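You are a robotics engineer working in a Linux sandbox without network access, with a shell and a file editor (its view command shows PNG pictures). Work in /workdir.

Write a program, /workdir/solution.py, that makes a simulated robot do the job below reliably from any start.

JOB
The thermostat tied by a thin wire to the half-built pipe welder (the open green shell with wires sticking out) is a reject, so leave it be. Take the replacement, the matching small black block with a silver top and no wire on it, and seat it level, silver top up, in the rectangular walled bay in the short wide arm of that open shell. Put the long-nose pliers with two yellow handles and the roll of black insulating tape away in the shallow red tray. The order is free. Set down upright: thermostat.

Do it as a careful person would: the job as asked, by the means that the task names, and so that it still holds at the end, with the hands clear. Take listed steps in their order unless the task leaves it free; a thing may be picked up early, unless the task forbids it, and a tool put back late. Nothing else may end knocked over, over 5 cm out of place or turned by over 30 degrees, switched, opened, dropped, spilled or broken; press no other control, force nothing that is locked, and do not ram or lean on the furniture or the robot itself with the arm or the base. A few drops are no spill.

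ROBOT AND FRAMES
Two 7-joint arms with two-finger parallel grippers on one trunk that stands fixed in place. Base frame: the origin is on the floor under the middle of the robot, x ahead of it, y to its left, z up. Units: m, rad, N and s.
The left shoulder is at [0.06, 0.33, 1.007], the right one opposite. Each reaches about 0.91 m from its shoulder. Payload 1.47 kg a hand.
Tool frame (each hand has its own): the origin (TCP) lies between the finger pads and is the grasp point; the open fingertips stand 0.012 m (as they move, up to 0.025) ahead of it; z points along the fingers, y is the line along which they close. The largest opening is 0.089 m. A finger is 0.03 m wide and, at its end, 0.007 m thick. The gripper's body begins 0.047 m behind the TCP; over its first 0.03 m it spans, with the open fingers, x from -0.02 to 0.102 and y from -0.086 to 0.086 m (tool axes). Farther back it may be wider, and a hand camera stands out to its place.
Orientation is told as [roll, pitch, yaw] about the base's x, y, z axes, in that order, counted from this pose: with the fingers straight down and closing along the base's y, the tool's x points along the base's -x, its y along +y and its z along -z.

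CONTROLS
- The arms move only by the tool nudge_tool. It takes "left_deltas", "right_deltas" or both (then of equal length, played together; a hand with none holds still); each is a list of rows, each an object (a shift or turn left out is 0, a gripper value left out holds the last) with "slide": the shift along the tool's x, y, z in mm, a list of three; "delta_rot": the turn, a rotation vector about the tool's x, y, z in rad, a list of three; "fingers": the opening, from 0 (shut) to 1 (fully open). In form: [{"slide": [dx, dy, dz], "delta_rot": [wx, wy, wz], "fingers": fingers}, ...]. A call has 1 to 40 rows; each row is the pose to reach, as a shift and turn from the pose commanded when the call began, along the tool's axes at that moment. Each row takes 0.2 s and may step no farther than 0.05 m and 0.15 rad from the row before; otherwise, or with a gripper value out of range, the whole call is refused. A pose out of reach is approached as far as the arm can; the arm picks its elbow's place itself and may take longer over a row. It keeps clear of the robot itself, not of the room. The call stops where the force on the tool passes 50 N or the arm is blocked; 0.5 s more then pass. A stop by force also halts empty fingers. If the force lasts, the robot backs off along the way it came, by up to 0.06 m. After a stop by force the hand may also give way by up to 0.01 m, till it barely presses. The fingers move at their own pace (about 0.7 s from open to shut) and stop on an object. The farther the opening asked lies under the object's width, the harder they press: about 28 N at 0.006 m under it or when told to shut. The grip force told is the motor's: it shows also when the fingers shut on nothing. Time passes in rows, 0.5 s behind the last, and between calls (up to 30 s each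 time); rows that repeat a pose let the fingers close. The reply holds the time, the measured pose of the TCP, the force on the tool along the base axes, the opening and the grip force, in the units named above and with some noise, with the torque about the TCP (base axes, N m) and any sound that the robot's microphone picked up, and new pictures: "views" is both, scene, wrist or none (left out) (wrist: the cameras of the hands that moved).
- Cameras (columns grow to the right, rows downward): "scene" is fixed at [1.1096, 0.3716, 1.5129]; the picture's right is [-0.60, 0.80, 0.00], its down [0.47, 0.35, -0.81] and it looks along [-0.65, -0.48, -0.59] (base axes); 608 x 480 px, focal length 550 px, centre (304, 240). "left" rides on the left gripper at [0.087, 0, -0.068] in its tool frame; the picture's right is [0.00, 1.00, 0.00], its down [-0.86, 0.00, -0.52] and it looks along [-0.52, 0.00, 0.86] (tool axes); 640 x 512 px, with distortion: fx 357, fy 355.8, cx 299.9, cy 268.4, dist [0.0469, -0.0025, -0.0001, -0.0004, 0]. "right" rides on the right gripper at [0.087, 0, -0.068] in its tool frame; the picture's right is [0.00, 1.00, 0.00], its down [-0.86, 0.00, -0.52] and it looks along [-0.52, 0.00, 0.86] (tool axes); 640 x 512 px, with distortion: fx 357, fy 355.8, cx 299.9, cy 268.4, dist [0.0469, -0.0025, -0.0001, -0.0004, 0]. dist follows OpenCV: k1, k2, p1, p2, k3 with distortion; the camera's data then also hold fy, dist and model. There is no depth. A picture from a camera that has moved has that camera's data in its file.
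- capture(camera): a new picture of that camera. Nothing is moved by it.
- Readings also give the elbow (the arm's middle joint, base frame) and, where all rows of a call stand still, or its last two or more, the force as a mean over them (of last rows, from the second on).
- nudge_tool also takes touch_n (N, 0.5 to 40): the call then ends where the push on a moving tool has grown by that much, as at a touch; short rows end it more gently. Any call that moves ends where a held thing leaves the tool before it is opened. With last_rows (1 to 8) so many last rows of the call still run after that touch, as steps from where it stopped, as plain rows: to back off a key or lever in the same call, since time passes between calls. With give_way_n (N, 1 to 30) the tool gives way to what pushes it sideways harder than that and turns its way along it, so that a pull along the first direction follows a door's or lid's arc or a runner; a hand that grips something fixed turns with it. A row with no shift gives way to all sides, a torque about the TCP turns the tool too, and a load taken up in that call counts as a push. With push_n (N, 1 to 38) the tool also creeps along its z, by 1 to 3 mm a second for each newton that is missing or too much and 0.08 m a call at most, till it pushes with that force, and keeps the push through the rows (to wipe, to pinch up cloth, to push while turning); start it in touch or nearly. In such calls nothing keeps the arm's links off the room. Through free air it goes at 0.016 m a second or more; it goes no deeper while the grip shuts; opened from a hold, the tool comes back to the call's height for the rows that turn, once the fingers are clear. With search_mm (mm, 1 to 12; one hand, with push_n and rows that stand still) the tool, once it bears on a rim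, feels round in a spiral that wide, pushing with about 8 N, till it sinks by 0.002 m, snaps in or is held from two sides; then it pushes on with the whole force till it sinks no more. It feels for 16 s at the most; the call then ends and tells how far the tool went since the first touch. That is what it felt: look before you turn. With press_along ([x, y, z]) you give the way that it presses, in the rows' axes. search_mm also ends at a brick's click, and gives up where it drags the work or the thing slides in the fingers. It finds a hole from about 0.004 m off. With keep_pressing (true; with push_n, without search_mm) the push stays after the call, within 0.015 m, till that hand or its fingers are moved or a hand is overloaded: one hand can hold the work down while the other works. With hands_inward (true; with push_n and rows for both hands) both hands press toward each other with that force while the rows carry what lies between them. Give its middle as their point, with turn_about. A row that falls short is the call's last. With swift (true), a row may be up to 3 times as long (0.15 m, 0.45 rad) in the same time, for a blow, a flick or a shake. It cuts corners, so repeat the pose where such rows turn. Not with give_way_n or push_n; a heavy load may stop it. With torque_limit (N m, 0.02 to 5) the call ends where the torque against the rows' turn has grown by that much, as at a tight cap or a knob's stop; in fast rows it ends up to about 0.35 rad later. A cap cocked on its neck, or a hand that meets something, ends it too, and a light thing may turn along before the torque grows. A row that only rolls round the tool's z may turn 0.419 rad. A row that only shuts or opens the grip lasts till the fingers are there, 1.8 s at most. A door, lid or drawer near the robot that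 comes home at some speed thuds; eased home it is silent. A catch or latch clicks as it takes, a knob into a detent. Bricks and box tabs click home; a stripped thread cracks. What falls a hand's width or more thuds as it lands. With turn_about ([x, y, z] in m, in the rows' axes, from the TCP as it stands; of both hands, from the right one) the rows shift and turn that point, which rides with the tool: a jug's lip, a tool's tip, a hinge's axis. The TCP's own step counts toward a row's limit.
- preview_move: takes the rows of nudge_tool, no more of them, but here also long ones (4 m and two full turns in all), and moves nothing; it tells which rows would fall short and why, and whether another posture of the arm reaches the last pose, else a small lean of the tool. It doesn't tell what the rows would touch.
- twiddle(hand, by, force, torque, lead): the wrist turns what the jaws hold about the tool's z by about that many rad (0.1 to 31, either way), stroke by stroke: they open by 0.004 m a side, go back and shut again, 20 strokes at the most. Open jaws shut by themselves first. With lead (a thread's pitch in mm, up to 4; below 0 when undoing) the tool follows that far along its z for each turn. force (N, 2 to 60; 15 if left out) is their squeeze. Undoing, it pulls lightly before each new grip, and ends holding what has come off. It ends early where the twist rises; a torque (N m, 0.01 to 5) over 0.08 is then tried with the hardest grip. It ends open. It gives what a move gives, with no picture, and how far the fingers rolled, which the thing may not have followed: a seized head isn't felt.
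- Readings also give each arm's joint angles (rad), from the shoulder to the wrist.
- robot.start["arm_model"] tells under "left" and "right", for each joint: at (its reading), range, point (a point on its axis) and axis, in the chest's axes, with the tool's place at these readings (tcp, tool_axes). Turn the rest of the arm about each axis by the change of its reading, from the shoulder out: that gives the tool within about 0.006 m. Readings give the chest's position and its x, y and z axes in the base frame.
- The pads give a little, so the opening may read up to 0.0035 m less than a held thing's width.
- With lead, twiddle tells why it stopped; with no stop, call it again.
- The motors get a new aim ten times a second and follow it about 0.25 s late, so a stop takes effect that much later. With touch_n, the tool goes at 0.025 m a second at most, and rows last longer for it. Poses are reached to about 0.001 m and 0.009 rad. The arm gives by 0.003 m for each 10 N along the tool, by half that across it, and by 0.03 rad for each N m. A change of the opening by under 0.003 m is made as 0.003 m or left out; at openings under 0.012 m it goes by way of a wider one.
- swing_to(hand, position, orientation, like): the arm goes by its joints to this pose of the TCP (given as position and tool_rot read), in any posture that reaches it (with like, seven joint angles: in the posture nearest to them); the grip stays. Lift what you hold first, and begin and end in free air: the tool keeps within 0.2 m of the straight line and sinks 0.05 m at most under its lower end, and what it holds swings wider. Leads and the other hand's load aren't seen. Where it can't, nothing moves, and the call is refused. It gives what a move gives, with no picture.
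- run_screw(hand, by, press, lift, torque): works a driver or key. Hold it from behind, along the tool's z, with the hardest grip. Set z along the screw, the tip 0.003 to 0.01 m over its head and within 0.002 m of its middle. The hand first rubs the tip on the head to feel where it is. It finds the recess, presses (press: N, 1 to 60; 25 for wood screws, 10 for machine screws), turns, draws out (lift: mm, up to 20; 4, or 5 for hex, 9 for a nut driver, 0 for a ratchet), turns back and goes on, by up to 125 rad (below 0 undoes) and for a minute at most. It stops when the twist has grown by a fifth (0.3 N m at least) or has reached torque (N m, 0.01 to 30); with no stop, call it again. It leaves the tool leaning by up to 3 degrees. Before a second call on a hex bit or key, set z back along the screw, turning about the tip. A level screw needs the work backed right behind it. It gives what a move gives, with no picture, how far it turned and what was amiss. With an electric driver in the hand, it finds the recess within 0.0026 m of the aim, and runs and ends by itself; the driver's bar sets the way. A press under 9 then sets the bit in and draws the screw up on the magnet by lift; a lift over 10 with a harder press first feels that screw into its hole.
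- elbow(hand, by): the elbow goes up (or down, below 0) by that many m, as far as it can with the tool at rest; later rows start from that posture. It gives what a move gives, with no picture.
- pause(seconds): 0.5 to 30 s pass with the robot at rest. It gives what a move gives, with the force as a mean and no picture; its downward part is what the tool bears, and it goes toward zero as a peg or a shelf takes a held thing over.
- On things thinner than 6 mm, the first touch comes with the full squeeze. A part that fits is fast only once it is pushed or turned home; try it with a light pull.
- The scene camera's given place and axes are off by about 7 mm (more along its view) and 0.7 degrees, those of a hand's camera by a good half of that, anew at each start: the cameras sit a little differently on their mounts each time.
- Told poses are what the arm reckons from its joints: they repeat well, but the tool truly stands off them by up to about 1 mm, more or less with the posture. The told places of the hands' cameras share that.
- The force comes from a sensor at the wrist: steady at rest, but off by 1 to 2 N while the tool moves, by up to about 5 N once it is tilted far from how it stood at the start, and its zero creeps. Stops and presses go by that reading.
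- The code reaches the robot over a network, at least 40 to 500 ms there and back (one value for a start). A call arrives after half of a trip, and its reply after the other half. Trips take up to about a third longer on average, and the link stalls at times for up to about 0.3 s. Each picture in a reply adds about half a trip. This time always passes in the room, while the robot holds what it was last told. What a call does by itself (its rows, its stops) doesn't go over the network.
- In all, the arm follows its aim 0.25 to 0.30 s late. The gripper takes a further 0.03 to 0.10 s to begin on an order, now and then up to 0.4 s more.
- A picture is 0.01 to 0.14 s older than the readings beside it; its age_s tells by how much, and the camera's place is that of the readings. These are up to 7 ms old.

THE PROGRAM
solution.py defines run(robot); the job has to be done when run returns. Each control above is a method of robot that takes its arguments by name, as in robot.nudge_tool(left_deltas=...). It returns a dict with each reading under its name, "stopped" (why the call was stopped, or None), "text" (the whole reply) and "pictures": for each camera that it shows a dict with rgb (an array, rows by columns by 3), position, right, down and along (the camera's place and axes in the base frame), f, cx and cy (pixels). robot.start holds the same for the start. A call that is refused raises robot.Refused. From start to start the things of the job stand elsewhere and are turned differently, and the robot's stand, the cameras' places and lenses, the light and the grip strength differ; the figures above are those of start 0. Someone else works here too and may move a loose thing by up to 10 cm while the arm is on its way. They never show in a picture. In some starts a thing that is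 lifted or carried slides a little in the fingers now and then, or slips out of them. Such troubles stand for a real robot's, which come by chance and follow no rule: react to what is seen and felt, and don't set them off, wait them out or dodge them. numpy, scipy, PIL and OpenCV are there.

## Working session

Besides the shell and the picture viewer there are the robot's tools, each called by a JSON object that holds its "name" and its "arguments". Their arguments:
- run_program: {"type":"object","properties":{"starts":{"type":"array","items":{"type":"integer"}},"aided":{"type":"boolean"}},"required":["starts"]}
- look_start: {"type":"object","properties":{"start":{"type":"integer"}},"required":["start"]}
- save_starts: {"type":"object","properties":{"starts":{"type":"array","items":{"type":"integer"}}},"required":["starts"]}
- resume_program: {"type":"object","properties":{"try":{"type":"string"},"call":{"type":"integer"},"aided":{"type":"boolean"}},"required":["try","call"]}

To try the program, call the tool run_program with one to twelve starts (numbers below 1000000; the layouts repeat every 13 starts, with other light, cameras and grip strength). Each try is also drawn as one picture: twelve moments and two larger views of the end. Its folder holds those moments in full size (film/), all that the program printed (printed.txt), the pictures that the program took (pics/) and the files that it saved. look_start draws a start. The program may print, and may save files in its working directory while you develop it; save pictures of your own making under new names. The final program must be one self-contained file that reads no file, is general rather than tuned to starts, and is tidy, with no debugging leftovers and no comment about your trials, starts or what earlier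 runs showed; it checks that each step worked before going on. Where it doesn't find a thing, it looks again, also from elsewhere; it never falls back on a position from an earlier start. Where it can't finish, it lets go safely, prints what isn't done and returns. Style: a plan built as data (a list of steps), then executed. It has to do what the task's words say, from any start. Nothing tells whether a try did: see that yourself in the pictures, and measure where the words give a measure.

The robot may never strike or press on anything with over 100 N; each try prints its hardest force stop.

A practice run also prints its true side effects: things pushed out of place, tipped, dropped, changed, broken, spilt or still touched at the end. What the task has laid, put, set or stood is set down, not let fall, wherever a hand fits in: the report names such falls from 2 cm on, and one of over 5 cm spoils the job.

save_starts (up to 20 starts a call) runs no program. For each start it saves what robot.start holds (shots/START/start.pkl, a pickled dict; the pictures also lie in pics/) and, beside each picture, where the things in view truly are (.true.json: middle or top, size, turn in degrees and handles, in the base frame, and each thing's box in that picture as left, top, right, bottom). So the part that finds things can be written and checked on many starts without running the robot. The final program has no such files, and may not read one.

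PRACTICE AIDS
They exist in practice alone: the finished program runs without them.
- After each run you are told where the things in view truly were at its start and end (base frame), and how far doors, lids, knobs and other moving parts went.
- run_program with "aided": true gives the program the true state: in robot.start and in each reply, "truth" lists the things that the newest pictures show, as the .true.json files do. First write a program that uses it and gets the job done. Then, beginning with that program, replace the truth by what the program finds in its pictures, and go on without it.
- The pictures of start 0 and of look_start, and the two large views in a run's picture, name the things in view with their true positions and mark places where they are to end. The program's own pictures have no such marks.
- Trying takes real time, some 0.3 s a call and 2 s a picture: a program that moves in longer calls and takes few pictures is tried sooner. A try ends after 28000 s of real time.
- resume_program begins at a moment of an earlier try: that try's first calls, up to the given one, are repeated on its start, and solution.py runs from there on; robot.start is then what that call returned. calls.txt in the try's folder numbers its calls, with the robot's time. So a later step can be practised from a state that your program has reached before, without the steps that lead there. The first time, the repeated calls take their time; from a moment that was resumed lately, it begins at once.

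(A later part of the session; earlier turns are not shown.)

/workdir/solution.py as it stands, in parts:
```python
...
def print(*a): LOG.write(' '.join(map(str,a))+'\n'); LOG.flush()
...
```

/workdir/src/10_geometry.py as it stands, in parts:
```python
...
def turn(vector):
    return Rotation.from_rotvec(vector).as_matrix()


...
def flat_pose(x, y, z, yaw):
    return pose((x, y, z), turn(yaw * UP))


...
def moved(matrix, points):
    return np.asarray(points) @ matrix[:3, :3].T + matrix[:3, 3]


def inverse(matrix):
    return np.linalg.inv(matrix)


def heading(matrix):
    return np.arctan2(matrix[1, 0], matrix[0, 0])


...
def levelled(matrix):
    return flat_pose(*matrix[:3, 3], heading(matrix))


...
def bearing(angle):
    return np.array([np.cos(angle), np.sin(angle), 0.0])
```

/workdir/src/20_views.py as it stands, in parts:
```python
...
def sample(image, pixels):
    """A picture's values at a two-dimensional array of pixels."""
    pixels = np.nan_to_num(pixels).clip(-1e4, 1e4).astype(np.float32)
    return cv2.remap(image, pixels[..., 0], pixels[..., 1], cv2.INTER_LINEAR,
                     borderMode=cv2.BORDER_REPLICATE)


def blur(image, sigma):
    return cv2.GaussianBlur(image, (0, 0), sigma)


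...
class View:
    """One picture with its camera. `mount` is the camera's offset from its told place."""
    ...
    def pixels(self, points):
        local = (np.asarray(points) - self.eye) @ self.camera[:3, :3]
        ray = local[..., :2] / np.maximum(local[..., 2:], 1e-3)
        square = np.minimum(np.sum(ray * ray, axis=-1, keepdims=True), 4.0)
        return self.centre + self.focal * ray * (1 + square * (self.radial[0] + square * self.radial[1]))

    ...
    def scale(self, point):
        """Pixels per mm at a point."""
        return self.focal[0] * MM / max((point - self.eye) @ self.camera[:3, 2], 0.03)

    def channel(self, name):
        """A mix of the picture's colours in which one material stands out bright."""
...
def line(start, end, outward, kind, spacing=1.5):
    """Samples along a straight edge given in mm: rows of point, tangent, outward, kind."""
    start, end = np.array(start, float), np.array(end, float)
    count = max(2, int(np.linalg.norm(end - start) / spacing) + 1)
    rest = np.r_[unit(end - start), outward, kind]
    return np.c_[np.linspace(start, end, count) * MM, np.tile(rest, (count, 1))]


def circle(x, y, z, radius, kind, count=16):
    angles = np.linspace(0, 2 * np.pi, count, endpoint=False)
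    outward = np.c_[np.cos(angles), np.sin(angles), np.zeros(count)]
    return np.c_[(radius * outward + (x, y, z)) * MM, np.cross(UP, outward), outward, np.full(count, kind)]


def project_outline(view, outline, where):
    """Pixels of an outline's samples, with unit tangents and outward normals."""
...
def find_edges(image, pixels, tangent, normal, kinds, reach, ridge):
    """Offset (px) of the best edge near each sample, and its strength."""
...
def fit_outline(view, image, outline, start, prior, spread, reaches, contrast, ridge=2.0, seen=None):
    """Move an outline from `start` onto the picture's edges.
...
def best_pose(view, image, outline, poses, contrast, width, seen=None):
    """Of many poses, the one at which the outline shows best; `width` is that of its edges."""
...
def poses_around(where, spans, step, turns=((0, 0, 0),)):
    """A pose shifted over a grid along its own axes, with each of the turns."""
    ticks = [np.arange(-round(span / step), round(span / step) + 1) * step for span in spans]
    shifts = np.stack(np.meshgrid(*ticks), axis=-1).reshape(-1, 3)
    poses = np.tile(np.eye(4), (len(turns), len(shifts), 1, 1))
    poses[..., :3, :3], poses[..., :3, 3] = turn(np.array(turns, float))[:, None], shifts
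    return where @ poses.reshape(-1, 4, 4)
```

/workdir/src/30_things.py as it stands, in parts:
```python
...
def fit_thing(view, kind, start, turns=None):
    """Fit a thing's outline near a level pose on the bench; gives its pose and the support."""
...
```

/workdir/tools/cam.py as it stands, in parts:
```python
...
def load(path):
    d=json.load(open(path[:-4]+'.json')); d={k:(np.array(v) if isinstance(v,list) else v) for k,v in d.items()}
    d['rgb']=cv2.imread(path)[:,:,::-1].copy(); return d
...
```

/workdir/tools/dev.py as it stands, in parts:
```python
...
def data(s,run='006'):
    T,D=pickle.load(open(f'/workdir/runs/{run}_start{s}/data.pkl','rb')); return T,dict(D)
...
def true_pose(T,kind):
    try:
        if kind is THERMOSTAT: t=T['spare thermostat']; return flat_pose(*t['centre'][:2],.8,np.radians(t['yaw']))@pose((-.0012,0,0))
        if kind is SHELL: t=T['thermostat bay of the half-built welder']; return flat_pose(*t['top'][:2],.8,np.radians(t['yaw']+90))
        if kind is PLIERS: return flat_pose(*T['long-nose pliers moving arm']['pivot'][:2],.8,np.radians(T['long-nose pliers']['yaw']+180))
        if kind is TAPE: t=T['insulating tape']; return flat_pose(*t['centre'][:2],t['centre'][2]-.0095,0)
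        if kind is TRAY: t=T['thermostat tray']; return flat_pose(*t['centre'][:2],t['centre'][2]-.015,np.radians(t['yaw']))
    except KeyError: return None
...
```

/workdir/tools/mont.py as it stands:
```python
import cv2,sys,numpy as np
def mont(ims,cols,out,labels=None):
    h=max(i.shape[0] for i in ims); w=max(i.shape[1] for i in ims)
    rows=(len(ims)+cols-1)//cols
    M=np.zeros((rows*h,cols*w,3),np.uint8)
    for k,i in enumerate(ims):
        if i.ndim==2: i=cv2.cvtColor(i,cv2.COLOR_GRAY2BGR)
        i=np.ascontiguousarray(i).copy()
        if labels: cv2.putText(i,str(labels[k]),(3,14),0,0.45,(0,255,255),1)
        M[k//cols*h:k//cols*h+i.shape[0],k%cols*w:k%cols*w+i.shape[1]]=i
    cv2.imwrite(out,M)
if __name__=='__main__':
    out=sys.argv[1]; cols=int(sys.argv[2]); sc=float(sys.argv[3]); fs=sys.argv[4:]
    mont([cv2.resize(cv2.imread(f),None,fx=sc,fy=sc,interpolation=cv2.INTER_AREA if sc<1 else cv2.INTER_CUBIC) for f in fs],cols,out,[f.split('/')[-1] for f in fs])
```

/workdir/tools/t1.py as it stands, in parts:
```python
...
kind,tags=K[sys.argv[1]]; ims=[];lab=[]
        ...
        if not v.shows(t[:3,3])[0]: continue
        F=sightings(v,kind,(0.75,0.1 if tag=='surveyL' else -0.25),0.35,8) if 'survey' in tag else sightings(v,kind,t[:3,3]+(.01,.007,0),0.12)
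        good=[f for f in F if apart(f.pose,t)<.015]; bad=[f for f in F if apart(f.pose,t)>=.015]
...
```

```bash
cd /workdir; cat >> tools/dev.py <<'E'
_R=pickle.load(open('/workdir/view/mounts.pkl','rb'))
def views(s,tag,D=None,run='006'):
    D=D or data(s,run)[1]; r=D[tag]
    c=[k for k in r['pictures'] if k!='scene'][0]; sv='survey'+c[0].upper()
    return View(r['pictures'][c],_R[s,c,sv][0],r[c+'_gripper_width'],View(D[sv]['pictures'][c]).bench_rgb)
E
cat > tools/t3.py <<'E'
from dev import *
for s in range(1,13):
    T,D=data(s); out=[]
    for tag in('thermostat','thermostat_hover'):
        t=true_pose({t['name']:t for t in D[tag]['truth']},THERMOSTAT); v=views(s,tag,D)
        p,sup=fit_thing(v,THERMOSTAT,t); out+=[(inverse(t)@p)[:2,3]*1000,(p-t)[:2,3]*1000]
    for tag in('shell','shell_hover'):
        t=true_pose({t['name']:t for t in D[tag]['truth']},SHELL); v=views(s,tag,D)
        p,sup=fit_thing(v,SHELL,t); out+=[np.r_[(inverse(t)@p)[:3,3]*1000,np.degrees(heading(inverse(t)@p)),sup]]
    print(s,*[o.round(1) for o in out])
E
python3 tools/t3.py
```

```text
1 [-0.   0.9] [-0.7  0.5] [0.8 0.9] [-0.3  1.2] [-0.4  0.5  1.1 -0.4  0.9] [-0.2 -0.2  1.1 -0.6  0.9]
2 [0.5 1. ] [ 1.  -0.5] [-0.2  1. ] [1.  0.2] [ 0.2 -1.1  1.1 -0.3  0.9] [ 0.6 -1.7  1.1 -0.6  0.9]
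3 [-0.6  2.8] [-2.9  0.3] [0.  2.3] [-2.2  0.8] [-2.9  0.5  0.6 -0.8  0.9] [-2.6 -0.1  0.8 -0.9  0.9]
4 [0.3 2.1] [-1.9  1. ] [1.4 1.2] [-0.8  1.7] [-2.3  0.9  0.8 -0.8  0.9] [-1.6  0.4  1.1 -0.9  0.8]
5 [-1.7  0.6] [-0.6  1.7] [-2.9  0.2] [-1.7  2.4] [-0.1  1.3  0.9 -0.9  0.9] [-0.1  0.2  0.7 -1.   0.9]
6 [-0.3 -0.9] [ 0.5 -0.7] [ 0.4 -1.2] [ 1.2 -0.4] [ 0.2 -0.9  0.8 -0.7  0.9] [ 0.3 -2.2  1.4 -1.1  0.8]
7 [-0.3 -0.8] [ 0.6 -0.5] [-1.4 -1.1] [ 0.7 -1.6] [-0.4 -1.1  0.6 -0.6  0.9] [-0.6 -1.8  0.4 -0.6  0.9]
8 [ 2.  -1.5] [-1.6  1.9] [3.5 1. ] [-3.6 -0.6] [-0.9  1.6  0.9 -0.7  0.9] [-1.   0.6  1.1 -0.7  0.8]
9 [-0.6  1.7] [ 1.  -1.5] [0.6 2. ] [-0. -2.] [ 0.5 -1.5  1.  -0.4  0.9] [ 0.2 -2.1  1.1 -0.6  0.9]
10 [0.  1.4] [0.7 1.2] [-1.1  1.6] [-0.2  1.9] [ 0.6  0.8  0.7 -0.3  0.9] [ 0.4  0.   0.5 -0.3  0.9]
11 [-1.2 -0. ] [0.5 1.2] [ 0.9 -0.3] [-0.5 -0.8] [ 1.1  0.5  1.1 -0.4  0.9] [ 0.5 -0.2  1.1 -0.6  0.9]
12 [1.6 0.4] [-1.7  0.1] [2.5 0.9] [-2.6 -0.1] [-1.6 -0.3  1.2 -0.6  0.9] [-2.  -0.6  0.9 -0.7  0.9]
```

```bash
cd /workdir; cat > tools/t4.py <<'E'
from dev import *
from scipy.optimize import least_squares
from scipy.sparse import lil_matrix
g0=np.array([19.8,-19.6,-41,55,13.3,45,13.6,-12.7,22,22,10.5,10.5, -35.5,14.5,-36.3,-14.5,50.5,0,21,2.4,13.3,45,22])
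def so(g):
    return np.vstack([
        line((-38, g[0], g[8]), (4.1, g[0], g[8]), (0, 1, 0), RIDGE),
        line((-38, g[1], g[8]), (8, g[1], g[8]), (0, 1, 0), RIDGE),
        line((g[2], -10, g[8]), (g[2], 10.1, g[8]), (1, 0, 0), RIDGE, 1.0),
        line((g[3], -17, g[8]), (g[3], -4.9, g[8]), (1, 0, 0), RIDGE, 1.0),
        line((g[4], -30, g[9]), (g[20], -60.5, g[9]), (1, 0, 0), RIDGE),
        line((g[5], -30, g[9]), (g[21], -60.5, g[9]), (1, 0, 0), RIDGE),
        line((g[6], -8, g[10]), (g[6], 12, g[10]), (1, 0, 0), RIDGE),
        line((g[7], -8, g[11]), (g[7], 12, g[11]), (1, 0, 0), RIDGE),
        circle(g[12], g[13], g[18], g[19], RIDGE, 10), circle(g[14], g[15], g[18], g[19], RIDGE, 10),
        circle(g[16], g[17], g[18], g[19], RIDGE, 10)])
obs=[];P=[]
for s in range(1,13):
    T,D=data(s); t=true_pose(T,SHELL); P.append(levelled(fit_thing(views(s,'shell',D),SHELL,t)[0])); P[-1][2,3]=.8
    for tag in('shell','shell_hover','reject'):
        v=views(s,tag,D); v.img=v.channel('green'); v.rgb=None; obs.append((s-1,v))
ng=len(g0); x=np.r_[g0,np.zeros(12*3+len(obs)*3)]
def W(x,i): 
    s=obs[i][0]; c=x[ng+3*s:ng+3*s+3]; d=x[ng+36+3*i:ng+39+3*i]; return P[s]@flat_pose((c[0]+d[0])*MM,(c[1]+d[1])*MM,d[2]*MM,c[2]*MM)
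for reach in(4,3,2):
    tg=[]
    for i,(s,v) in enumerate(obs):
        o=so(x[:ng]); px,t,n=project_outline(v,o,W(x,i)); off,st=find_edges(v.img,px,t,n,o[:,9].astype(int),reach,1.8*v.scale(P[s][:3,3]))
        u=(st>4)&(sample(v.clear,px[None])[0]>.99); tg.append((u,(px+off[:,None]*n)[u],n[u]))
    def res(x):
        o=so(x[:ng]); m=np.concatenate([np.sum((v.pixels(moved(W(x,i),o[tg[i][0],:3]))-tg[i][1])*tg[i][2],1) for i,(s,v) in enumerate(obs)]); res.m=m
        return np.r_[np.sign(m)*.6*np.sqrt(np.log1p((m/.6)**2)),(x[:ng]-g0)/3,x[ng:ng+36]/np.tile([3,3,20],12),x[ng+36:]/.4]
    x=least_squares(res,x,max_nfev=5).x; print(x[:ng],np.median(abs(res.m)))
d=x[ng+36:].reshape(12,3,3); print(d.mean(0),d.std(0))
E
python3 tools/t4.py; python3 tools/t1.py sh | cut -c1-150
```

```text
[ 20.17 -19.95 -41.41  55.55  13.    44.59  14.46 -12.94  21.73  21.38   9.81   9.95 -35.49  14.48 -36.4  -14.38  50.39   0.27  21.27   2.28  13.07  45.02  22.  ] 0.188414649635556
[ 20.15 -19.95 -41.36  55.52  13.01  44.57  14.48 -12.91  21.81  21.47  10.68   9.93 -35.44  14.47 -36.36 -14.38  50.37   0.23  21.35   2.3   13.05  45.    22.  ] 0.17385000717579735
[ 20.15 -19.95 -41.36  55.52  13.02  44.57  14.47 -12.91  21.8   21.46  10.72   9.94 -35.44  14.47 -36.36 -14.38  50.37   0.23  21.35   2.3   13.03  45.    22.  ] 0.1725871002773919
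[[ 0.05  0.13  0.  ]
 [ 0.01 -0.13  0.13]
 [-0.06  0.   -0.13]] [[0.17 0.21 0.29]
 [0.2  0.14 0.24]
 [0.19 0.26 0.18]]
surveyL 1 GOOD 0.97 0.97 [-0.   0.3  0.2 -0.3] 0.89 0.39 [7.1 2.9 0.1 1.1] | bad 0.86 0.69 (0.58 0.24) 0.82 0.38 (0.59 0.21) 0.79 0.21 (0.58 0.26)
surveyL 3 GOOD 0.92 0.97 [-2.4 -0.   0.1 -0.3] 0.84 0.71 [-3.8  4.9 -0.  -0.6] | bad 0.88 0.24 (0.59 0.25) 0.78 0.23 (0.59 0.26) 0.78 0.20 (0.56 0.22)
surveyL 4 GOOD 0.99 1.00 [-3.   0.4  0.3 -0.4] | bad 0.87 0.61 (0.63 0.29) 0.81 0.41 (0.65 0.23) 0.91 0.34 (0.64 0.25)
surveyL 5 GOOD 0.95 0.99 [-0.3  1.   0.2 -0.2] 0.85 0.79 [-1.5  5.5  0.1 -0.3] | bad 0.78 0.35 (0.56 0.23) 0.79 0.30 (0.56 0.17) 0.79 0.18 (0.51 0.23)
surveyL 7 GOOD 0.99 0.60 [-1.5  3.2  0.1 -0.3] 0.96 0.55 [ 2.2 -9.4  0.1 -0.1] | bad 0.87 0.47 (0.57 0.22) 0.79 0.41 (0.58 0.21) 0.85 0.34 (0.60 0.13)
surveyL 8 GOOD 0.99 0.99 [-1.5  1.4  0.3 -0.3] 0.94 0.55 [ 0.5 -5.6  0.1 -0.2] | bad 0.84 0.33 (0.60 0.13) 0.83 0.25 (0.56 0.18) 0.80 0.21 (0.60 0.16)
surveyL 9 GOOD 0.97 0.98 [ 1.  -1.6  0.2 -0.3] 0.90 0.64 [-0.3  3.3 -0.  -0.6] | bad 0.82 0.43 (0.59 0.20) 0.83 0.39 (0.60 0.23) 0.81 0.19 (0.61 0.26)
surveyL 10 GOOD 0.99 0.91 [-0.9 -0.6  0.3  0. ] 0.80 0.36 [7.1 1.9 0.1 0.3] | bad 0.95 0.34 (0.64 0.21) 0.83 0.15 (0.60 0.24) 0.88 0.13 (0.63 0.25)
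surveyL 11 GOOD 0.99 0.98 [ 2.4  0.9  0.4 -0.1] 0.94 0.42 [  6.  -11.7   0.1   0.3] 0.81 0.38 [11.   3.5  0.2 -0.1] | bad 0.90 0.40 (0.63 0.25) 0.82 0
surveyL 12 GOOD 0.99 0.92 [-1.5 -1.1  0.4 -0.3] | bad 0.83 0.38 (0.65 0.18) 0.93 0.30 (0.64 0.21) 0.91 0.28 (0.62 0.25)
== surveyL [-0.78  0.39  0.24 -0.24] [1.55 1.31 0.12 0.12] 156.0s
shell 1 GOOD 0.82 0.89 [-0.6  0.4  1.1 -0.4] 0.88 0.55 [-2.5  6.9  0.8 -0.5] | bad 0.78 0.36 (0.57 0.27) 0.78 0.36 (0.60 0.19)
shell 2 GOOD 0.80 0.89 [ 0.6 -1.   1.1 -0.3] 0.87 0.54 [-1.5  5.8  0.7 -0.5] | bad 0.79 0.31 (0.52 0.27) 0.78 0.28 (0.54 0.21)
shell 3 GOOD 0.82 0.92 [-2.9 -0.3  0.6 -0.8] | bad 0.88 0.46 (0.57 0.25) 0.77 0.30 (0.57 0.27) 0.78 0.26 (0.59 0.20)
shell 4 GOOD 0.81 0.88 [-2.5  0.2  0.8 -0.8] 0.87 0.54 [-4.5  7.1  0.3 -0.9] | bad 0.77 0.34 (0.62 0.32) 0.77 0.30 (0.64 0.26)
shell 5 GOOD 0.82 0.88 [-0.5  1.2  0.9 -0.9] | bad 0.88 0.48 (0.53 0.25) 0.79 0.30 (0.52 0.27) 0.78 0.10 (0.50 0.25)
shell 6 GOOD 0.82 0.90 [ 0.5 -0.8  0.8 -0.7] | bad 0.87 0.47 (0.53 0.24) 0.77 0.35 (0.52 0.27) 0.78 0.27 (0.54 0.21)
shell 7 GOOD 0.79 0.89 [-0.1 -1.2  0.6 -0.6] 0.86 0.57 [-2.1  5.5  0.2 -0.7] | bad 0.77 0.29 (0.58 0.22) 0.77 0.10 (0.56 0.20)
shell 8 GOOD 0.79 0.87 [-1.3  1.2  0.9 -0.7] 0.86 0.55 [-3.4  8.2  0.4 -0.8] | bad 0.77 0.31 (0.58 0.22) 0.77 0.09 (0.55 0.20)
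shell 9 GOOD 0.83 0.91 [ 0.9 -1.3  1.  -0.4] | bad 0.89 0.52 (0.58 0.24) 0.79 0.35 (0.60 0.19) 0.80 0.31 (0.58 0.27)
shell 10 GOOD 0.80 0.90 [ 0.3  0.9  0.7 -0.3] 0.86 0.55 [-1.8  7.9  0.2 -0.4] | bad 0.78 0.17 (0.64 0.21) 0.77 0.17 (0.63 0.26)
shell 11 GOOD 0.80 0.88 [ 0.9  0.8  1.1 -0.4] 0.86 0.54 [-1.2  7.7  0.7 -0.7] | bad 0.78 0.30 (0.63 0.27) 0.77 0.11 (0.61 0.25)
shell 12 GOOD 0.80 0.85 [-1.5 -0.8  1.2 -0.6] 0.86 0.54 [-3.5  6.2  0.8 -0.7] | bad 0.78 0.31 (0.61 0.27) 0.77 0.27 (0.64 0.20)
== shell [-0.51 -0.07  0.9  -0.57] [1.22 0.92 0.21 0.18] 98.2s
shell_hover 1 GOOD 0.92 0.58 [-2.6  8.3  0.8 -0.9] | bad 0.81 0.39 (0.57 0.27) 0.87 0.29 (0.59 0.21) 0.78 0.20 (0.56 0.22)
shell_hover 2 GOOD 0.92 0.91 [ 1.1 -1.5  1.1 -0.7] 0.86 0.56 [ 3.1 -8.6  1.  -0.6] | bad 0.82 0.35 (0.53 0.25) 0.81 0.16 (0.51 0.22)
shell_hover 3 GOOD 0.91 0.87 [-2.4 -1.   0.9 -1.1] | bad 0.81 0.33 (0.57 0.25) 0.77 0.22 (0.62 0.18) 0.84 0.11 (0.58 0.20)
shell_hover 4 GOOD 0.91 0.84 [-1.7 -0.1  1.1 -0.9] 0.85 0.54 [ 0.4 -7.6  1.  -0.9] | bad 0.81 0.29 (0.62 0.31) 0.79 0.14 (0.61 0.28)
shell_hover 5 GOOD 0.92 0.58 [-2.6  8.2  0.3 -1. ] | bad 0.81 0.37 (0.52 0.27) 0.87 0.32 (0.54 0.21) 0.78 0.21 (0.50 0.22)
shell_hover 6 GOOD 0.91 0.86 [ 0.9 -2.   1.4 -1.1] 0.77 0.29 [  13.     4.9    0.  -167. ] | bad 0.82 0.28 (0.52 0.26) 0.85 0.13 (0.53 0.21)
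shell_hover 7 GOOD 0.91 0.87 [-0.1 -1.9  0.4 -0.6] | bad 0.80 0.33 (0.57 0.20) 0.77 0.17 (0.62 0.14) 0.84 0.12 (0.58 0.15)
shell_hover 8 GOOD 0.90 0.56 [-3.7  8.9  0.7 -0.8] 0.84 0.32 [  2.3 -11.5   1.1  -0.7] | bad 0.79 0.30 (0.57 0.20) 0.78 0.17 (0.55 0.19)
shell_hover 9 GOOD 0.92 0.89 [ 0.9 -2.1  1.2 -0.8] 0.86 0.51 [ 3.1 -9.9  1.  -0.6] | bad 0.82 0.32 (0.58 0.26) 0.79 0.18 (0.55 0.22)
shell_hover 10 GOOD 0.90 0.86 [ 0.3  0.2  0.5 -0.3] | bad 0.79 0.25 (0.62 0.26) 0.79 0.17 (0.60 0.24) 0.84 0.13 (0.63 0.21)
shell_hover 11 GOOD 0.90 0.86 [ 0.5 -0.   1.1 -0.6] | bad 0.81 0.35 (0.62 0.26) 0.77 0.30 (0.64 0.21) 0.84 0.15 (0.63 0.21)
shell_hover 12 GOOD 0.90 0.57 [-4.5  7.9  0.3 -0.7] | bad 0.80 0.16 (0.60 0.25) 0.86 0.15 (0.61 0.22) 0.79 0.14 (0.60 0.24)
== shell_hover [-1.15  2.07  0.82 -0.79] [1.91 4.49 0.35 0.23] 89.8s
```

View /workdir/view/a.png

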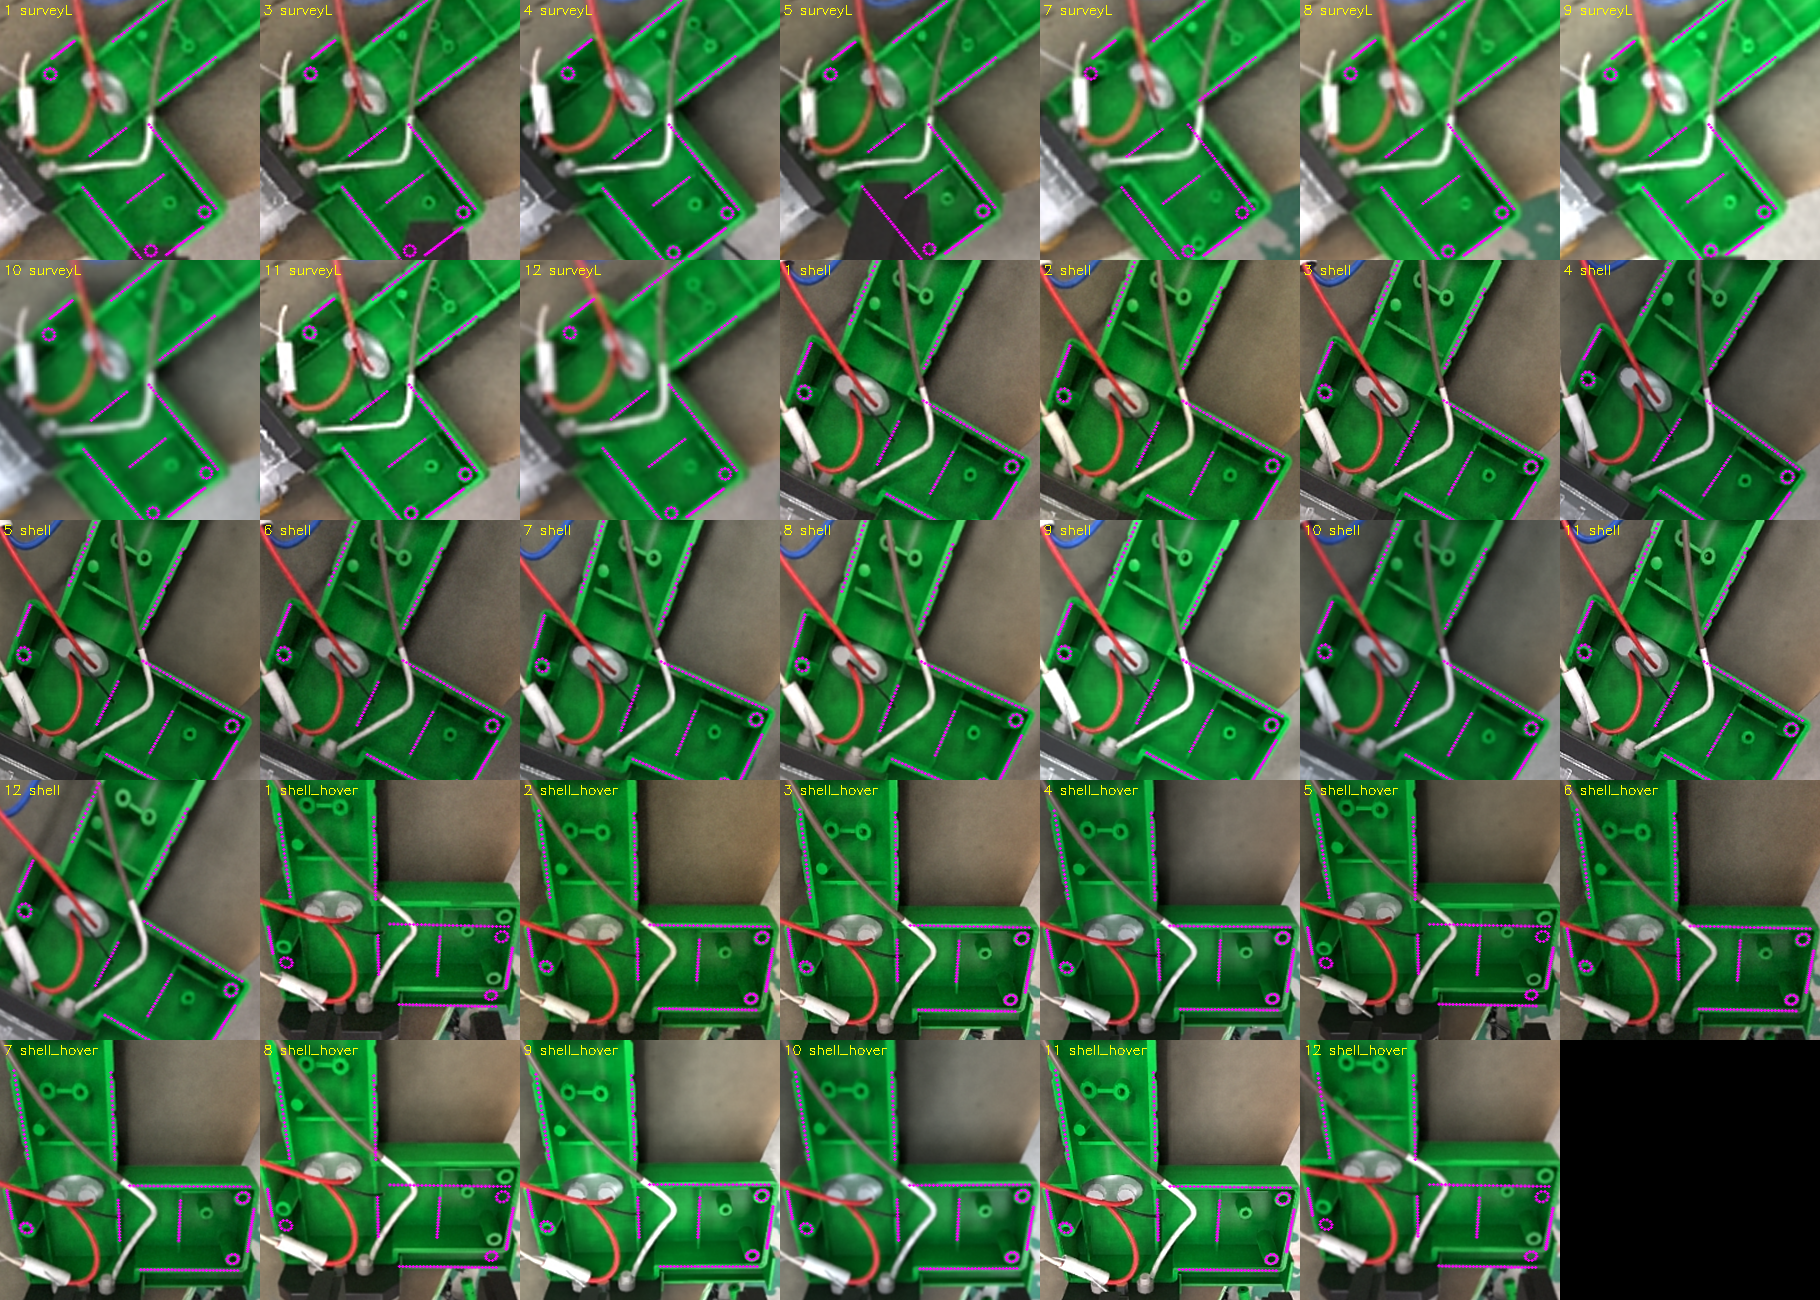

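```bash
cd /workdir; cat > src/30_things.py <<'E'


# ---------------------------------------------------------------- the things (sizes in mm)

def box_outline(eye, half_x, half_y, low, top, corner, spacing):
    """The silhouette of a box from `eye`: the lower edge of the sides that face it."""
    edges = []
    for outward, depth, span in (((1, 0), half_x, half_y), ((0, 1), half_y, half_x)):
        for normal in (np.array(outward), -np.array(outward)):
            along = normal[::-1] * (span - corner)
            height = low if normal @ eye[:2] > depth else top
            edges.append(line((*(normal * depth - along), height), (*(normal * depth + along), height),
                              (*normal, 0), FALL, spacing))
    return np.vstack(edges)


def rectangle(half_x, half_y):
    return [(-half_x, -half_y), (half_x, -half_y), (half_x, half_y), (-half_x, half_y), (-half_x, -half_y)]


def arc(radius, start=0.0, end=2 * np.pi):
    return [radius * bearing(angle)[:2] for angle in np.linspace(start, end, 25)]


def mirrored(points):
    return [(x, -y) for x, y in points]


def spaced(polyline, count):
    """Evenly spaced points along a polyline."""
    way = np.r_[0, np.cumsum(np.linalg.norm(np.diff(polyline, axis=0), axis=1))]
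    stops = (np.arange(count) + 0.5) / count * way[-1]
    return np.array([np.interp(stops, way, column) for column in np.transpose(polyline)]).T


def thermostat_outline(eye):
    return np.vstack([box_outline(eye, 14.4, 11.3, 14.5, 17, 1.0, 1.2), circle(0, 0, 30, 2.4, STEP, 12)])


def shell_outline(_):
    """Rims, ribs and bosses of the open shell; the origin lies under the middle of the bay."""
    along_x = [line((start, y, 21.8), (end, y, 21.8), (0, 1, 0), RIDGE)
               for start, end, y in ((-38, 3, 20.05), (-38, 7, -20.05))]
    along_y = [line((x, start, z), (x, end, z), (1, 0, 0), RIDGE) for x, start, end, z in (
        (-42.1, -10, 10, 21.8), (54.7, -17, -5, 21.8), (12.2, -30, -60, 21.5), (44, -30, -60, 21.5),
        (13.7, -8, 12, 10.4), (-13.7, -8, 12, 10.4))]
    bosses = [circle(x, y, 21.3, 2.3, RIDGE, 10) for x, y in ((-36.2, 14.4), (-37.1, -14.5), (49.6, 0.1))]
    return np.vstack(along_x + along_y + bosses)


HANDLE = [(-28, 9.3), (-40, 12.5), (-50, 14.2), (-60, 15.3), (-70, 15.7), (-80, 15.6), (-90, 15), (-102, 13.5)]
PLIERS_SIDE = [(-110, 13), (-100, 19), (-90, 22), (-70, 24), (-50, 21), (-30, 14), (-22, 14.5), (-20, 9.5),
               (-3, 8.7), (20, 6), (60, 1.5)]
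PLIERS_EDGE = PLIERS_SIDE + mirrored(PLIERS_SIDE)[::-1]


def pliers_outline(_):
    """The yellow handles and their collars; the origin lies under the pivot."""
    handles = [line((*a, 8), (*b, 8), (0, 1, 0), RIDGE, 3.0)[:-1]
               for path in (HANDLE, mirrored(HANDLE)) for a, b in zip(path, path[1:])]
    collars = [line((-21.3, side * 5, 9), (-21.3, side * 11, 9), (1, 0, 0), FALL, 1.0) for side in (1, -1)]
    return np.vstack(handles + collars)


def tape_outline(_):
    return circle(0, 0, 19, 19, RIDGE, 48)


def tray_outline(eye):
    return box_outline(eye, 65, 85, 1, 29, 8, 4.0)


@dataclass(eq=False)
class Kind:
    """How a thing looks, and what room it takes."""
    name: str
    period: float           # turn after which it looks the same; 0 for a round thing
    patches: list           # (colour, polyline) that make up its top view
    level: float            # height of that top view
    cell: float             # and its grain
    slack: tuple            # how far a match of the top view may be off: mm, rad
    outline: object         # eye -> edges for the fine fit
    channel: str            # in which channel those edges show
    contrast: float         # how strongly at least
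    blend: float            # and over what width
    loose: tuple            # how far it may stand off the bench: m, rad
    solids: list            # (polyline, width, height); a width of 0 fills the polyline


THERMOSTAT = Kind(
    name="thermostat", period=np.pi, level=17, cell=2.0, slack=(5, 1.5),
    patches=[("steel", rectangle(11, 8)), ("not steel", rectangle(20, 17)[:3]), ("not steel", rectangle(20, 17)[2:])],
    outline=thermostat_outline, channel="steel", contrast=8, blend=1.5, loose=(0.0005, 0.005),
    solids=[(rectangle(16.5, 11.3), 0, 17), (arc(5), 0, 30)])
SHELL = Kind(
    name="shell", period=2 * np.pi, level=20, cell=4.0, slack=(16, 0.15),
    patches=[("green", [(-5, -14), (-36, -14), (-36, 26), (-5, 26)]), ("green", [(20, -30), (22, -135)]),
             ("green", [(38, -30), (36, -135)]), ("not green", [(-38, -33), (0, -33), (2, -130)]),
             ("not green", [(68, 20), (68, -33), (56, -130)]), ("not green", [(-54, -18), (-54, 25)]),
             ("not green", [(15, 42), (50, 42)])],
    outline=shell_outline, channel="green", contrast=4, blend=1.8, loose=(0.0005, 0.003),
    solids=[([(-44, -22), (10, -22), (12, -150), (44, -150), (46, -22), (57, -22), (57, 35), (-44, 35)], 0, 24),
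            ([(0, 30), (60, 30), (60, 125), (0, 125)], 0, 42)])
PLIERS = Kind(
    name="pliers", period=2 * np.pi, level=8, cell=2.5, slack=(10, 0.06),
    patches=[("yellow", HANDLE), ("yellow", mirrored(HANDLE)), ("not yellow", [(-45, 0), (-105, 0)]),
             ("not yellow", [(-15, 8), (10, 8), (10, -8), (-15, -8)])],
    outline=pliers_outline, channel="yellow", contrast=15, blend=5.0, loose=(0.001, 0.02),
    solids=[(PLIERS_EDGE, 0, 12)])
TAPE = Kind(
    name="tape", period=0.0, level=19, cell=1.5, slack=(4, 0.0),
    patches=[(colour, arc(radius, k * np.pi / 2, (k + 1) * np.pi / 2))
             for k in range(4) for colour, radius in (("card", 19), ("black", 26))],
    outline=tape_outline, channel="grey", contrast=15, blend=3.0, loose=(0.002, 0.05),
    solids=[(arc(31), 0, 19)])
TRAY = Kind(
    name="tray", period=np.pi, level=30, cell=4.0, slack=(10, 0.12),
    patches=[(colour, rectangle(65 + grow, 85 + grow)[k:k + 2])
             for k in range(4) for colour, grow in (("red", -8), ("not red", 14))],
    outline=tray_outline, channel="red", contrast=12, blend=4.0, loose=(0.004, 0.04),
    solids=[(rectangle(63, 83), 4, 30)])


# ---------------------------------------------------------------- finding things in a picture

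class Grid:
    """A square raster over the bench."""

    def __init__(self, centre, half, cell):
        self.cell, self.count = cell, 2 * int(np.ceil(half / cell)) + 1
        self.corner = np.asarray(centre[:2]) - cell * (self.count // 2)

    def blank(self):
        return np.zeros((self.count, self.count), np.float32)

    def points(self, height):
        x, y = np.meshgrid(*(self.corner[:, None] + self.cell * np.arange(self.count)))
        return np.stack([x, y, np.full(x.shape, height)], axis=-1)

    def cells(self, points):
        return (points[..., :2] - self.corner) / self.cell

    def drawn(self, where, polyline, width):
        """A thing's polyline (mm) as a mask; a width of 0 fills it."""
        points = moved(where, np.c_[polyline, np.zeros(len(polyline))] * MM)
        corners, mask = [np.round(16 * self.cells(points)).astype(np.int32)], self.blank()
        if width:
            return cv2.polylines(mask, corners, False, 1, max(1, round(width * MM / self.cell)), shift=4)
        return cv2.fillPoly(mask, corners, 1, shift=4)


@dataclass(eq=False)
class Sighting:
    pose: np.ndarray
    likeness: float         # how well the colours match, 0 to 1
    support: float          # share of the outline that lies on edges

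    @property
    def quality(self):
        return self.likeness * self.support


def likely_places(view, kind, centre, radius, count):
    """The best matches of a thing's top view within `radius`: pairs of pose and likeness."""
    patches = [(colour, spaced(polyline, 10) / kind.cell) for colour, polyline in kind.patches]
    rim = int(max(np.linalg.norm(spots, axis=1).max() for _, spots in patches)) + 1
    grid = Grid(centre, radius + rim * kind.cell * MM, kind.cell * MM)
    points = grid.points(BENCH + kind.level * MM)
    pixels, size = view.pixels(points), grid.count - 2 * rim
    clear = sample(view.clear, pixels)
    maps = {colour: blur(clear * sample(view.colour(colour), pixels) + (1 - clear) * (0.7 if "not" in colour else 0.3), 0.5)
            for colour, _ in patches}
    yaws = np.linspace(0, kind.period, max(1, round(kind.period * rim / 2.5)), endpoint=False)
    scores = np.ones((len(yaws), size, size), np.float32)
    for score, yaw in zip(scores, yaws):
        for colour, spots in patches:
            offsets = np.round(spots @ turn(yaw * UP)[:2, :2].T).astype(int) + rim
            score *= sum(maps[colour][y:y + size, x:x + size] for x, y in offsets) / len(offsets)
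    points = points[rim:-rim, rim:-rim]
    best = scores.max(axis=0) ** (1 / len(patches)) * (np.linalg.norm(points[..., :2] - centre[:2], axis=-1) <= radius)
    places = []
    while len(places) < count and best.max() > max([0.45] + [likeness - 0.2 for _, likeness in places]):
        row, column = np.unravel_index(best.argmax(), best.shape)
        places.append((flat_pose(*points[row, column, :2], BENCH, yaws[scores[:, row, column].argmax()]), best[row, column]))
        cv2.circle(best, (int(column), int(row)), round(0.025 / grid.cell), 0, -1)
    return places


def fit_thing(view, kind, start):
    """Fit a thing's outline near a level pose on the bench; gives its pose and the support."""
    image, scale = view.channel(kind.channel), view.scale(start[:3, 3])
    outline = kind.outline(moved(inverse(start), view.eye) / MM)
    (shift, swing), step = kind.slack, min(kind.blend, 2.5) * 0.8 * MM
    count = int(np.ceil(swing * np.linalg.norm(outline[:, :2], axis=1).max() / step))
    turns = np.linspace(-swing, swing, 2 * count + 1)[:, None] * UP
    start = best_pose(view, blur(image, 1.0), outline[::2], poses_around(start, (shift * MM, shift * MM, 0), step, turns),
                      3 * kind.contrast, kind.blend * MM)
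    outline = kind.outline(moved(inverse(start), view.eye) / MM)
    height, lean = kind.loose
    spread = (0.01, 0.01, height, lean, lean, 0.2 if kind.period else 1e-4)
    reaches = np.round(np.geomspace(max(3, kind.blend * scale), 2, 3)).astype(int)
    return fit_outline(view, image, outline, start, start, spread, reaches, kind.contrast, max(1.5, kind.blend * scale))


def sightings(view, kind, centre, radius, count=3):
    """Everything like that thing within `radius` of `centre`, the best first."""
    found = []
    for start, likeness in likely_places(view, kind, np.asarray(centre), radius, count):
        where, support = fit_thing(view, kind, start)
        found.append(Sighting(where, likeness, support))
    return sorted(found, key=lambda sighting: -sighting.quality)
E
sed -i 's/0.35,8) if/0.35,8 if kind is THERMOSTAT else 3) if/' tools/t1.py
python3 tools/t1.py sh | cut -c1-120;  python3 tools/t1.py pl | cut -c1-120
```

```text
surveyL 1 GOOD 0.94 0.96 [0.5 0.8 0.  0. ] 0.81 0.96 [ 0.5  0.8 -0.   0. ] 0.80 0.96 [ 0.5  0.8 -0.   0. ] | bad
surveyL 3 GOOD 0.90 0.97 [-1.8  0.5 -0.1 -0.1] | bad 0.81 0.39 (0.61 0.23) 0.78 0.31 (0.55 0.22)
surveyL 4 GOOD 0.99 1.00 [-2.2  0.8  0.  -0.1] | bad 0.79 0.47 (0.64 0.24) 0.80 0.46 (0.62 0.32)
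surveyL 5 GOOD 0.94 1.00 [ 0.3  1.7 -0.   0. ] | bad 0.79 0.49 (0.54 0.19) 0.76 0.18 (0.56 0.14)
surveyL 7 GOOD 0.99 0.98 [ 0.7 -1.7 -0.1  0.1] | bad 0.81 0.42 (0.60 0.14) 0.86 0.40 (0.58 0.22)
surveyL 8 GOOD 0.99 1.00 [-0.9  1.8 -0.  -0. ] | bad 0.86 0.41 (0.57 0.22) 0.81 0.31 (0.60 0.13)
surveyL 9 GOOD 0.96 0.99 [ 1.6 -1.1 -0.   0.1] 0.79 0.43 [-8.5 -4.3  0.  -0.5] | bad 0.82 0.34 (0.60 0.23)
surveyL 10 GOOD 0.99 0.92 [-0.  -0.1 -0.   0.2] | bad 0.81 0.46 (0.64 0.19) 0.82 0.38 (0.62 0.27)
surveyL 11 GOOD 1.00 1.00 [3.3 1.4 0.1 0.1] 0.84 0.65 [ 1.8  6.3 -0.1  0.1] | bad 0.80 0.26 (0.66 0.15)
surveyL 12 GOOD 1.00 0.93 [-0.7 -0.6  0.1 -0.1] | bad 0.81 0.46 (0.64 0.19) 0.82 0.37 (0.62 0.27)
== surveyL [ 0.07  0.35 -0.02  0.02] [1.53 1.15 0.07 0.11] 33.7s
shell 1 GOOD 0.85 0.99 [ 0.3  0.8  0.6 -0.2] | bad 0.78 0.49 (0.58 0.25) 0.75 0.35 (0.60 0.19)
shell 2 GOOD 0.83 0.98 [ 1.3 -0.6  0.3 -0. ] | bad 0.75 0.36 (0.52 0.27) 0.75 0.31 (0.55 0.19)
shell 3 GOOD 0.84 0.99 [-2.3  0.1 -0.4 -0.3] | bad 0.76 0.37 (0.57 0.27) 0.76 0.27 (0.59 0.19)
shell 4 GOOD 0.83 0.99 [-1.8  0.7 -0.1 -0.3] | bad 0.75 0.26 (0.65 0.23) 0.75 0.25 (0.60 0.31)
shell 5 GOOD 0.85 0.98 [ 0.1  1.7 -0.1 -0.4] | bad 0.75 0.36 (0.55 0.19) 0.76 0.30 (0.53 0.27)
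shell 6 GOOD 0.85 0.98 [ 1.2 -0.3 -0.1 -0.3] | bad 0.75 0.33 (0.52 0.27) 0.75 0.28 (0.55 0.19)
shell 7 GOOD 0.82 0.99 [ 0.6 -0.7 -0.3 -0.1] | bad 0.73 0.34 (0.60 0.13) 0.74 0.29 (0.58 0.22)
shell 8 GOOD 0.83 0.99 [-0.7  1.7 -0.1 -0.2] | bad 0.74 0.33 (0.60 0.13) 0.74 0.31 (0.55 0.21)
shell 9 GOOD 0.86 0.99 [ 1.6 -0.8  0.2 -0.1] | bad 0.76 0.34 (0.60 0.19) 0.76 0.29 (0.55 0.27)
shell 10 GOOD 0.83 0.99 [ 1.   1.4 -0.3  0.1] | bad 0.75 0.35 (0.62 0.27) 0.75 0.19 (0.64 0.19)
shell 11 GOOD 0.83 0.98 [ 1.6  1.3  0.3 -0.1] | bad 0.74 0.32 (0.65 0.18) 0.75 0.29 (0.60 0.26)
shell 12 GOOD 0.84 0.98 [-0.8 -0.3  0.5 -0.2] | bad 0.74 0.32 (0.64 0.19) 0.74 0.28 (0.60 0.26)
== shell [ 0.18  0.42  0.02 -0.18] [1.24 0.91 0.32 0.14] 31.4s
shell_hover 1 GOOD 0.89 0.99 [ 0.5  0.5  0.5 -0.2] | bad 0.81 0.45 (0.55 0.26) 0.80 0.32 (0.60 0.18)
shell_hover 2 GOOD 0.89 0.98 [ 1.6 -0.5  0.2 -0.1] 0.80 0.49 [-2.6 13.  -0.5 -0. ] | bad 0.79 0.32 (0.55 0.18)
shell_hover 3 GOOD 0.87 0.99 [-2.   0.   0.  -0.5] 0.79 0.61 [-4.6  9.1 -0.5 -0.7] | bad 0.79 0.33 (0.59 0.18)
shell_hover 4 GOOD 0.89 0.98 [-1.1  0.8  0.4 -0.4] | bad 0.80 0.42 (0.60 0.31) 0.79 0.32 (0.65 0.23)
shell_hover 5 GOOD 0.89 0.99 [ 0.3  1.2 -0.1 -0.4] 0.80 0.48 [-3.4 13.6 -0.6 -0.6] | bad 0.81 0.34 (0.55 0.18)
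shell_hover 6 GOOD 0.88 0.99 [ 1.4 -0.9  0.4 -0.3] | bad 0.79 0.42 (0.53 0.24) 0.79 0.31 (0.55 0.18)
shell_hover 7 GOOD 0.88 0.98 [ 0.4 -1.  -0.4 -0.1] 0.80 0.47 [-3.6 12.4 -0.8 -0.3] | bad 0.79 0.20 (0.58 0.14)
shell_hover 8 GOOD 0.86 0.99 [-0.5  1.1  0.4 -0.2] 0.78 0.64 [-3.1  9.6  0.  -0.5] | bad 0.80 0.31 (0.60 0.13)
shell_hover 9 GOOD 0.90 0.99 [ 1.4 -1.1  0.3 -0.1] 0.81 0.51 [-2.6 12.  -0.3 -0.2] | bad 0.81 0.19 (0.63 0.18)
shell_hover 10 GOOD 0.86 0.99 [ 1.   0.8 -0.1  0.1] 0.80 0.45 [-3.2 14.3 -0.7  0.1] | bad 0.80 0.31 (0.65 0.18)
shell_hover 11 GOOD 0.87 0.99 [ 1.   1.   0.3 -0. ] | bad 0.79 0.42 (0.63 0.25) 0.79 0.32 (0.65 0.18)
shell_hover 12 GOOD 0.87 0.97 [-1.2 -0.3  0.1 -0.2] 0.79 0.45 [-5.2 13.  -0.5 -0.3] | bad 0.81 0.30 (0.65 0.18)
== shell_hover [ 0.23  0.12  0.18 -0.2 ] [1.12 0.83 0.26 0.16] 37.1s
surveyR 1 GOOD 0.99 1.00 [-1.9 -0.2 -0.2 -0.1] | bad 0.97 0.67 (0.52 -0.09)
surveyR 2 GOOD 0.99 1.00 [-1.7  3.4 -0.2 -0.4] | bad 0.96 0.67 (0.50 -0.08) 0.79 0.67 (0.50 -0.08)
surveyR 3 GOOD 0.99 1.00 [-2.8  0.1 -0.2 -0.5] | bad 0.96 0.80 (0.53 -0.09) 0.82 0.67 (0.52 -0.09)
surveyR 4 GOOD 0.99 0.97 [1.4 3.5 0.1 0.4] 0.80 0.97 [1.5 3.8 0.1 0.6] | bad 0.97 0.67 (0.58 -0.04)
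surveyR 5 GOOD 1.00 1.00 [ 0.4  0.7 -0.2 -0.1] 0.83 0.95 [ 0.6  0.6 -0.1 -0.3] | bad 0.97 0.67 (0.48 -0.09)
surveyR 6 GOOD 0.99 1.00 [ 0.7  1.2 -0.1 -0.4] | bad 0.97 0.67 (0.48 -0.09) 0.83 0.67 (0.48 -0.09)
surveyR 7 GOOD 0.99 1.00 [ 0.2  0.5 -0.2 -0.1] | bad 0.96 0.67 (0.85 -0.14)
surveyR 8 GOOD 0.99 1.00 [ 0.3  0.3 -0.2  0. ] | bad 0.95 0.67 (0.52 -0.14) 0.79 0.67 (0.52 -0.14)
surveyR 9 GOOD 0.99 1.00 [ 1.1  3.  -0.1  0. ] | bad 0.97 0.67 (0.53 -0.09) 0.82 0.65 (0.53 -0.09)
surveyR 10 GOOD 0.99 1.00 [-0.9  3.8 -0.1  0.6] | bad 0.98 0.67 (0.63 -0.06)
surveyR 11 GOOD 0.99 0.97 [ 0.1  1.8 -0.2  0.2] | bad 0.96 0.68 (0.62 -0.09) 0.82 0.68 (0.62 -0.09)
surveyR 12 GOOD 0.99 1.00 [-0.   1.5 -0.1  0.2] | bad 0.97 0.65 (0.57 -0.05) 0.82 0.67 (0.57 -0.05)
== surveyR [-0.25  1.64 -0.14  0.01] [1.23 1.38 0.08 0.31] 8.2s
pliers 1 GOOD 0.99 0.92 [-1.2 -0.7 -0.4  0.3] | bad
pliers 2 GOOD 0.99 0.93 [-0.7  1.5 -0.5 -0.1] | bad
pliers 3 GOOD 0.99 0.93 [-1.8 -3.1 -0.7 -0.1] | bad
pliers 4 GOOD 0.99 0.88 [-0.1 -0.3 -0.3  0.1] | bad
pliers 5 GOOD 0.99 0.90 [-1.  -0.5 -0.4 -0.1] | bad
pliers 6 GOOD 0.99 0.93 [ 0.4  0.4 -0.3  0.1] 0.82 0.93 [ 0.4  0.4 -0.3  0.1] | bad
pliers 7 GOOD 0.99 0.87 [ 0.2 -0.5 -0.8  0.1] | bad 0.94 0.52 (0.85 -0.14)
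pliers 8 GOOD 0.97 0.90 [-0.4 -0.5 -0.9  0.3] 0.78 0.92 [-0.4 -0.6 -0.9  0.3] | bad
pliers 9 GOOD 0.99 0.90 [ 1.2  0.7 -0.9  0.1] 0.84 0.90 [ 1.4  0.5 -0.9 -0. ] | bad
pliers 10 GOOD 0.99 0.90 [-1.   1.3 -0.7  0.4] | bad
pliers 11 GOOD 0.99 0.95 [-1.  -0.3 -0.7 -0.1] | bad
pliers 12 GOOD 0.99 0.95 [-0.3 -1.3 -0.6 -0. ] 0.80 0.95 [-0.3 -1.3 -0.8  0. ] | bad
== pliers [-0.46 -0.29 -0.59  0.09] [0.78 1.18 0.22 0.18] 2.7s
```

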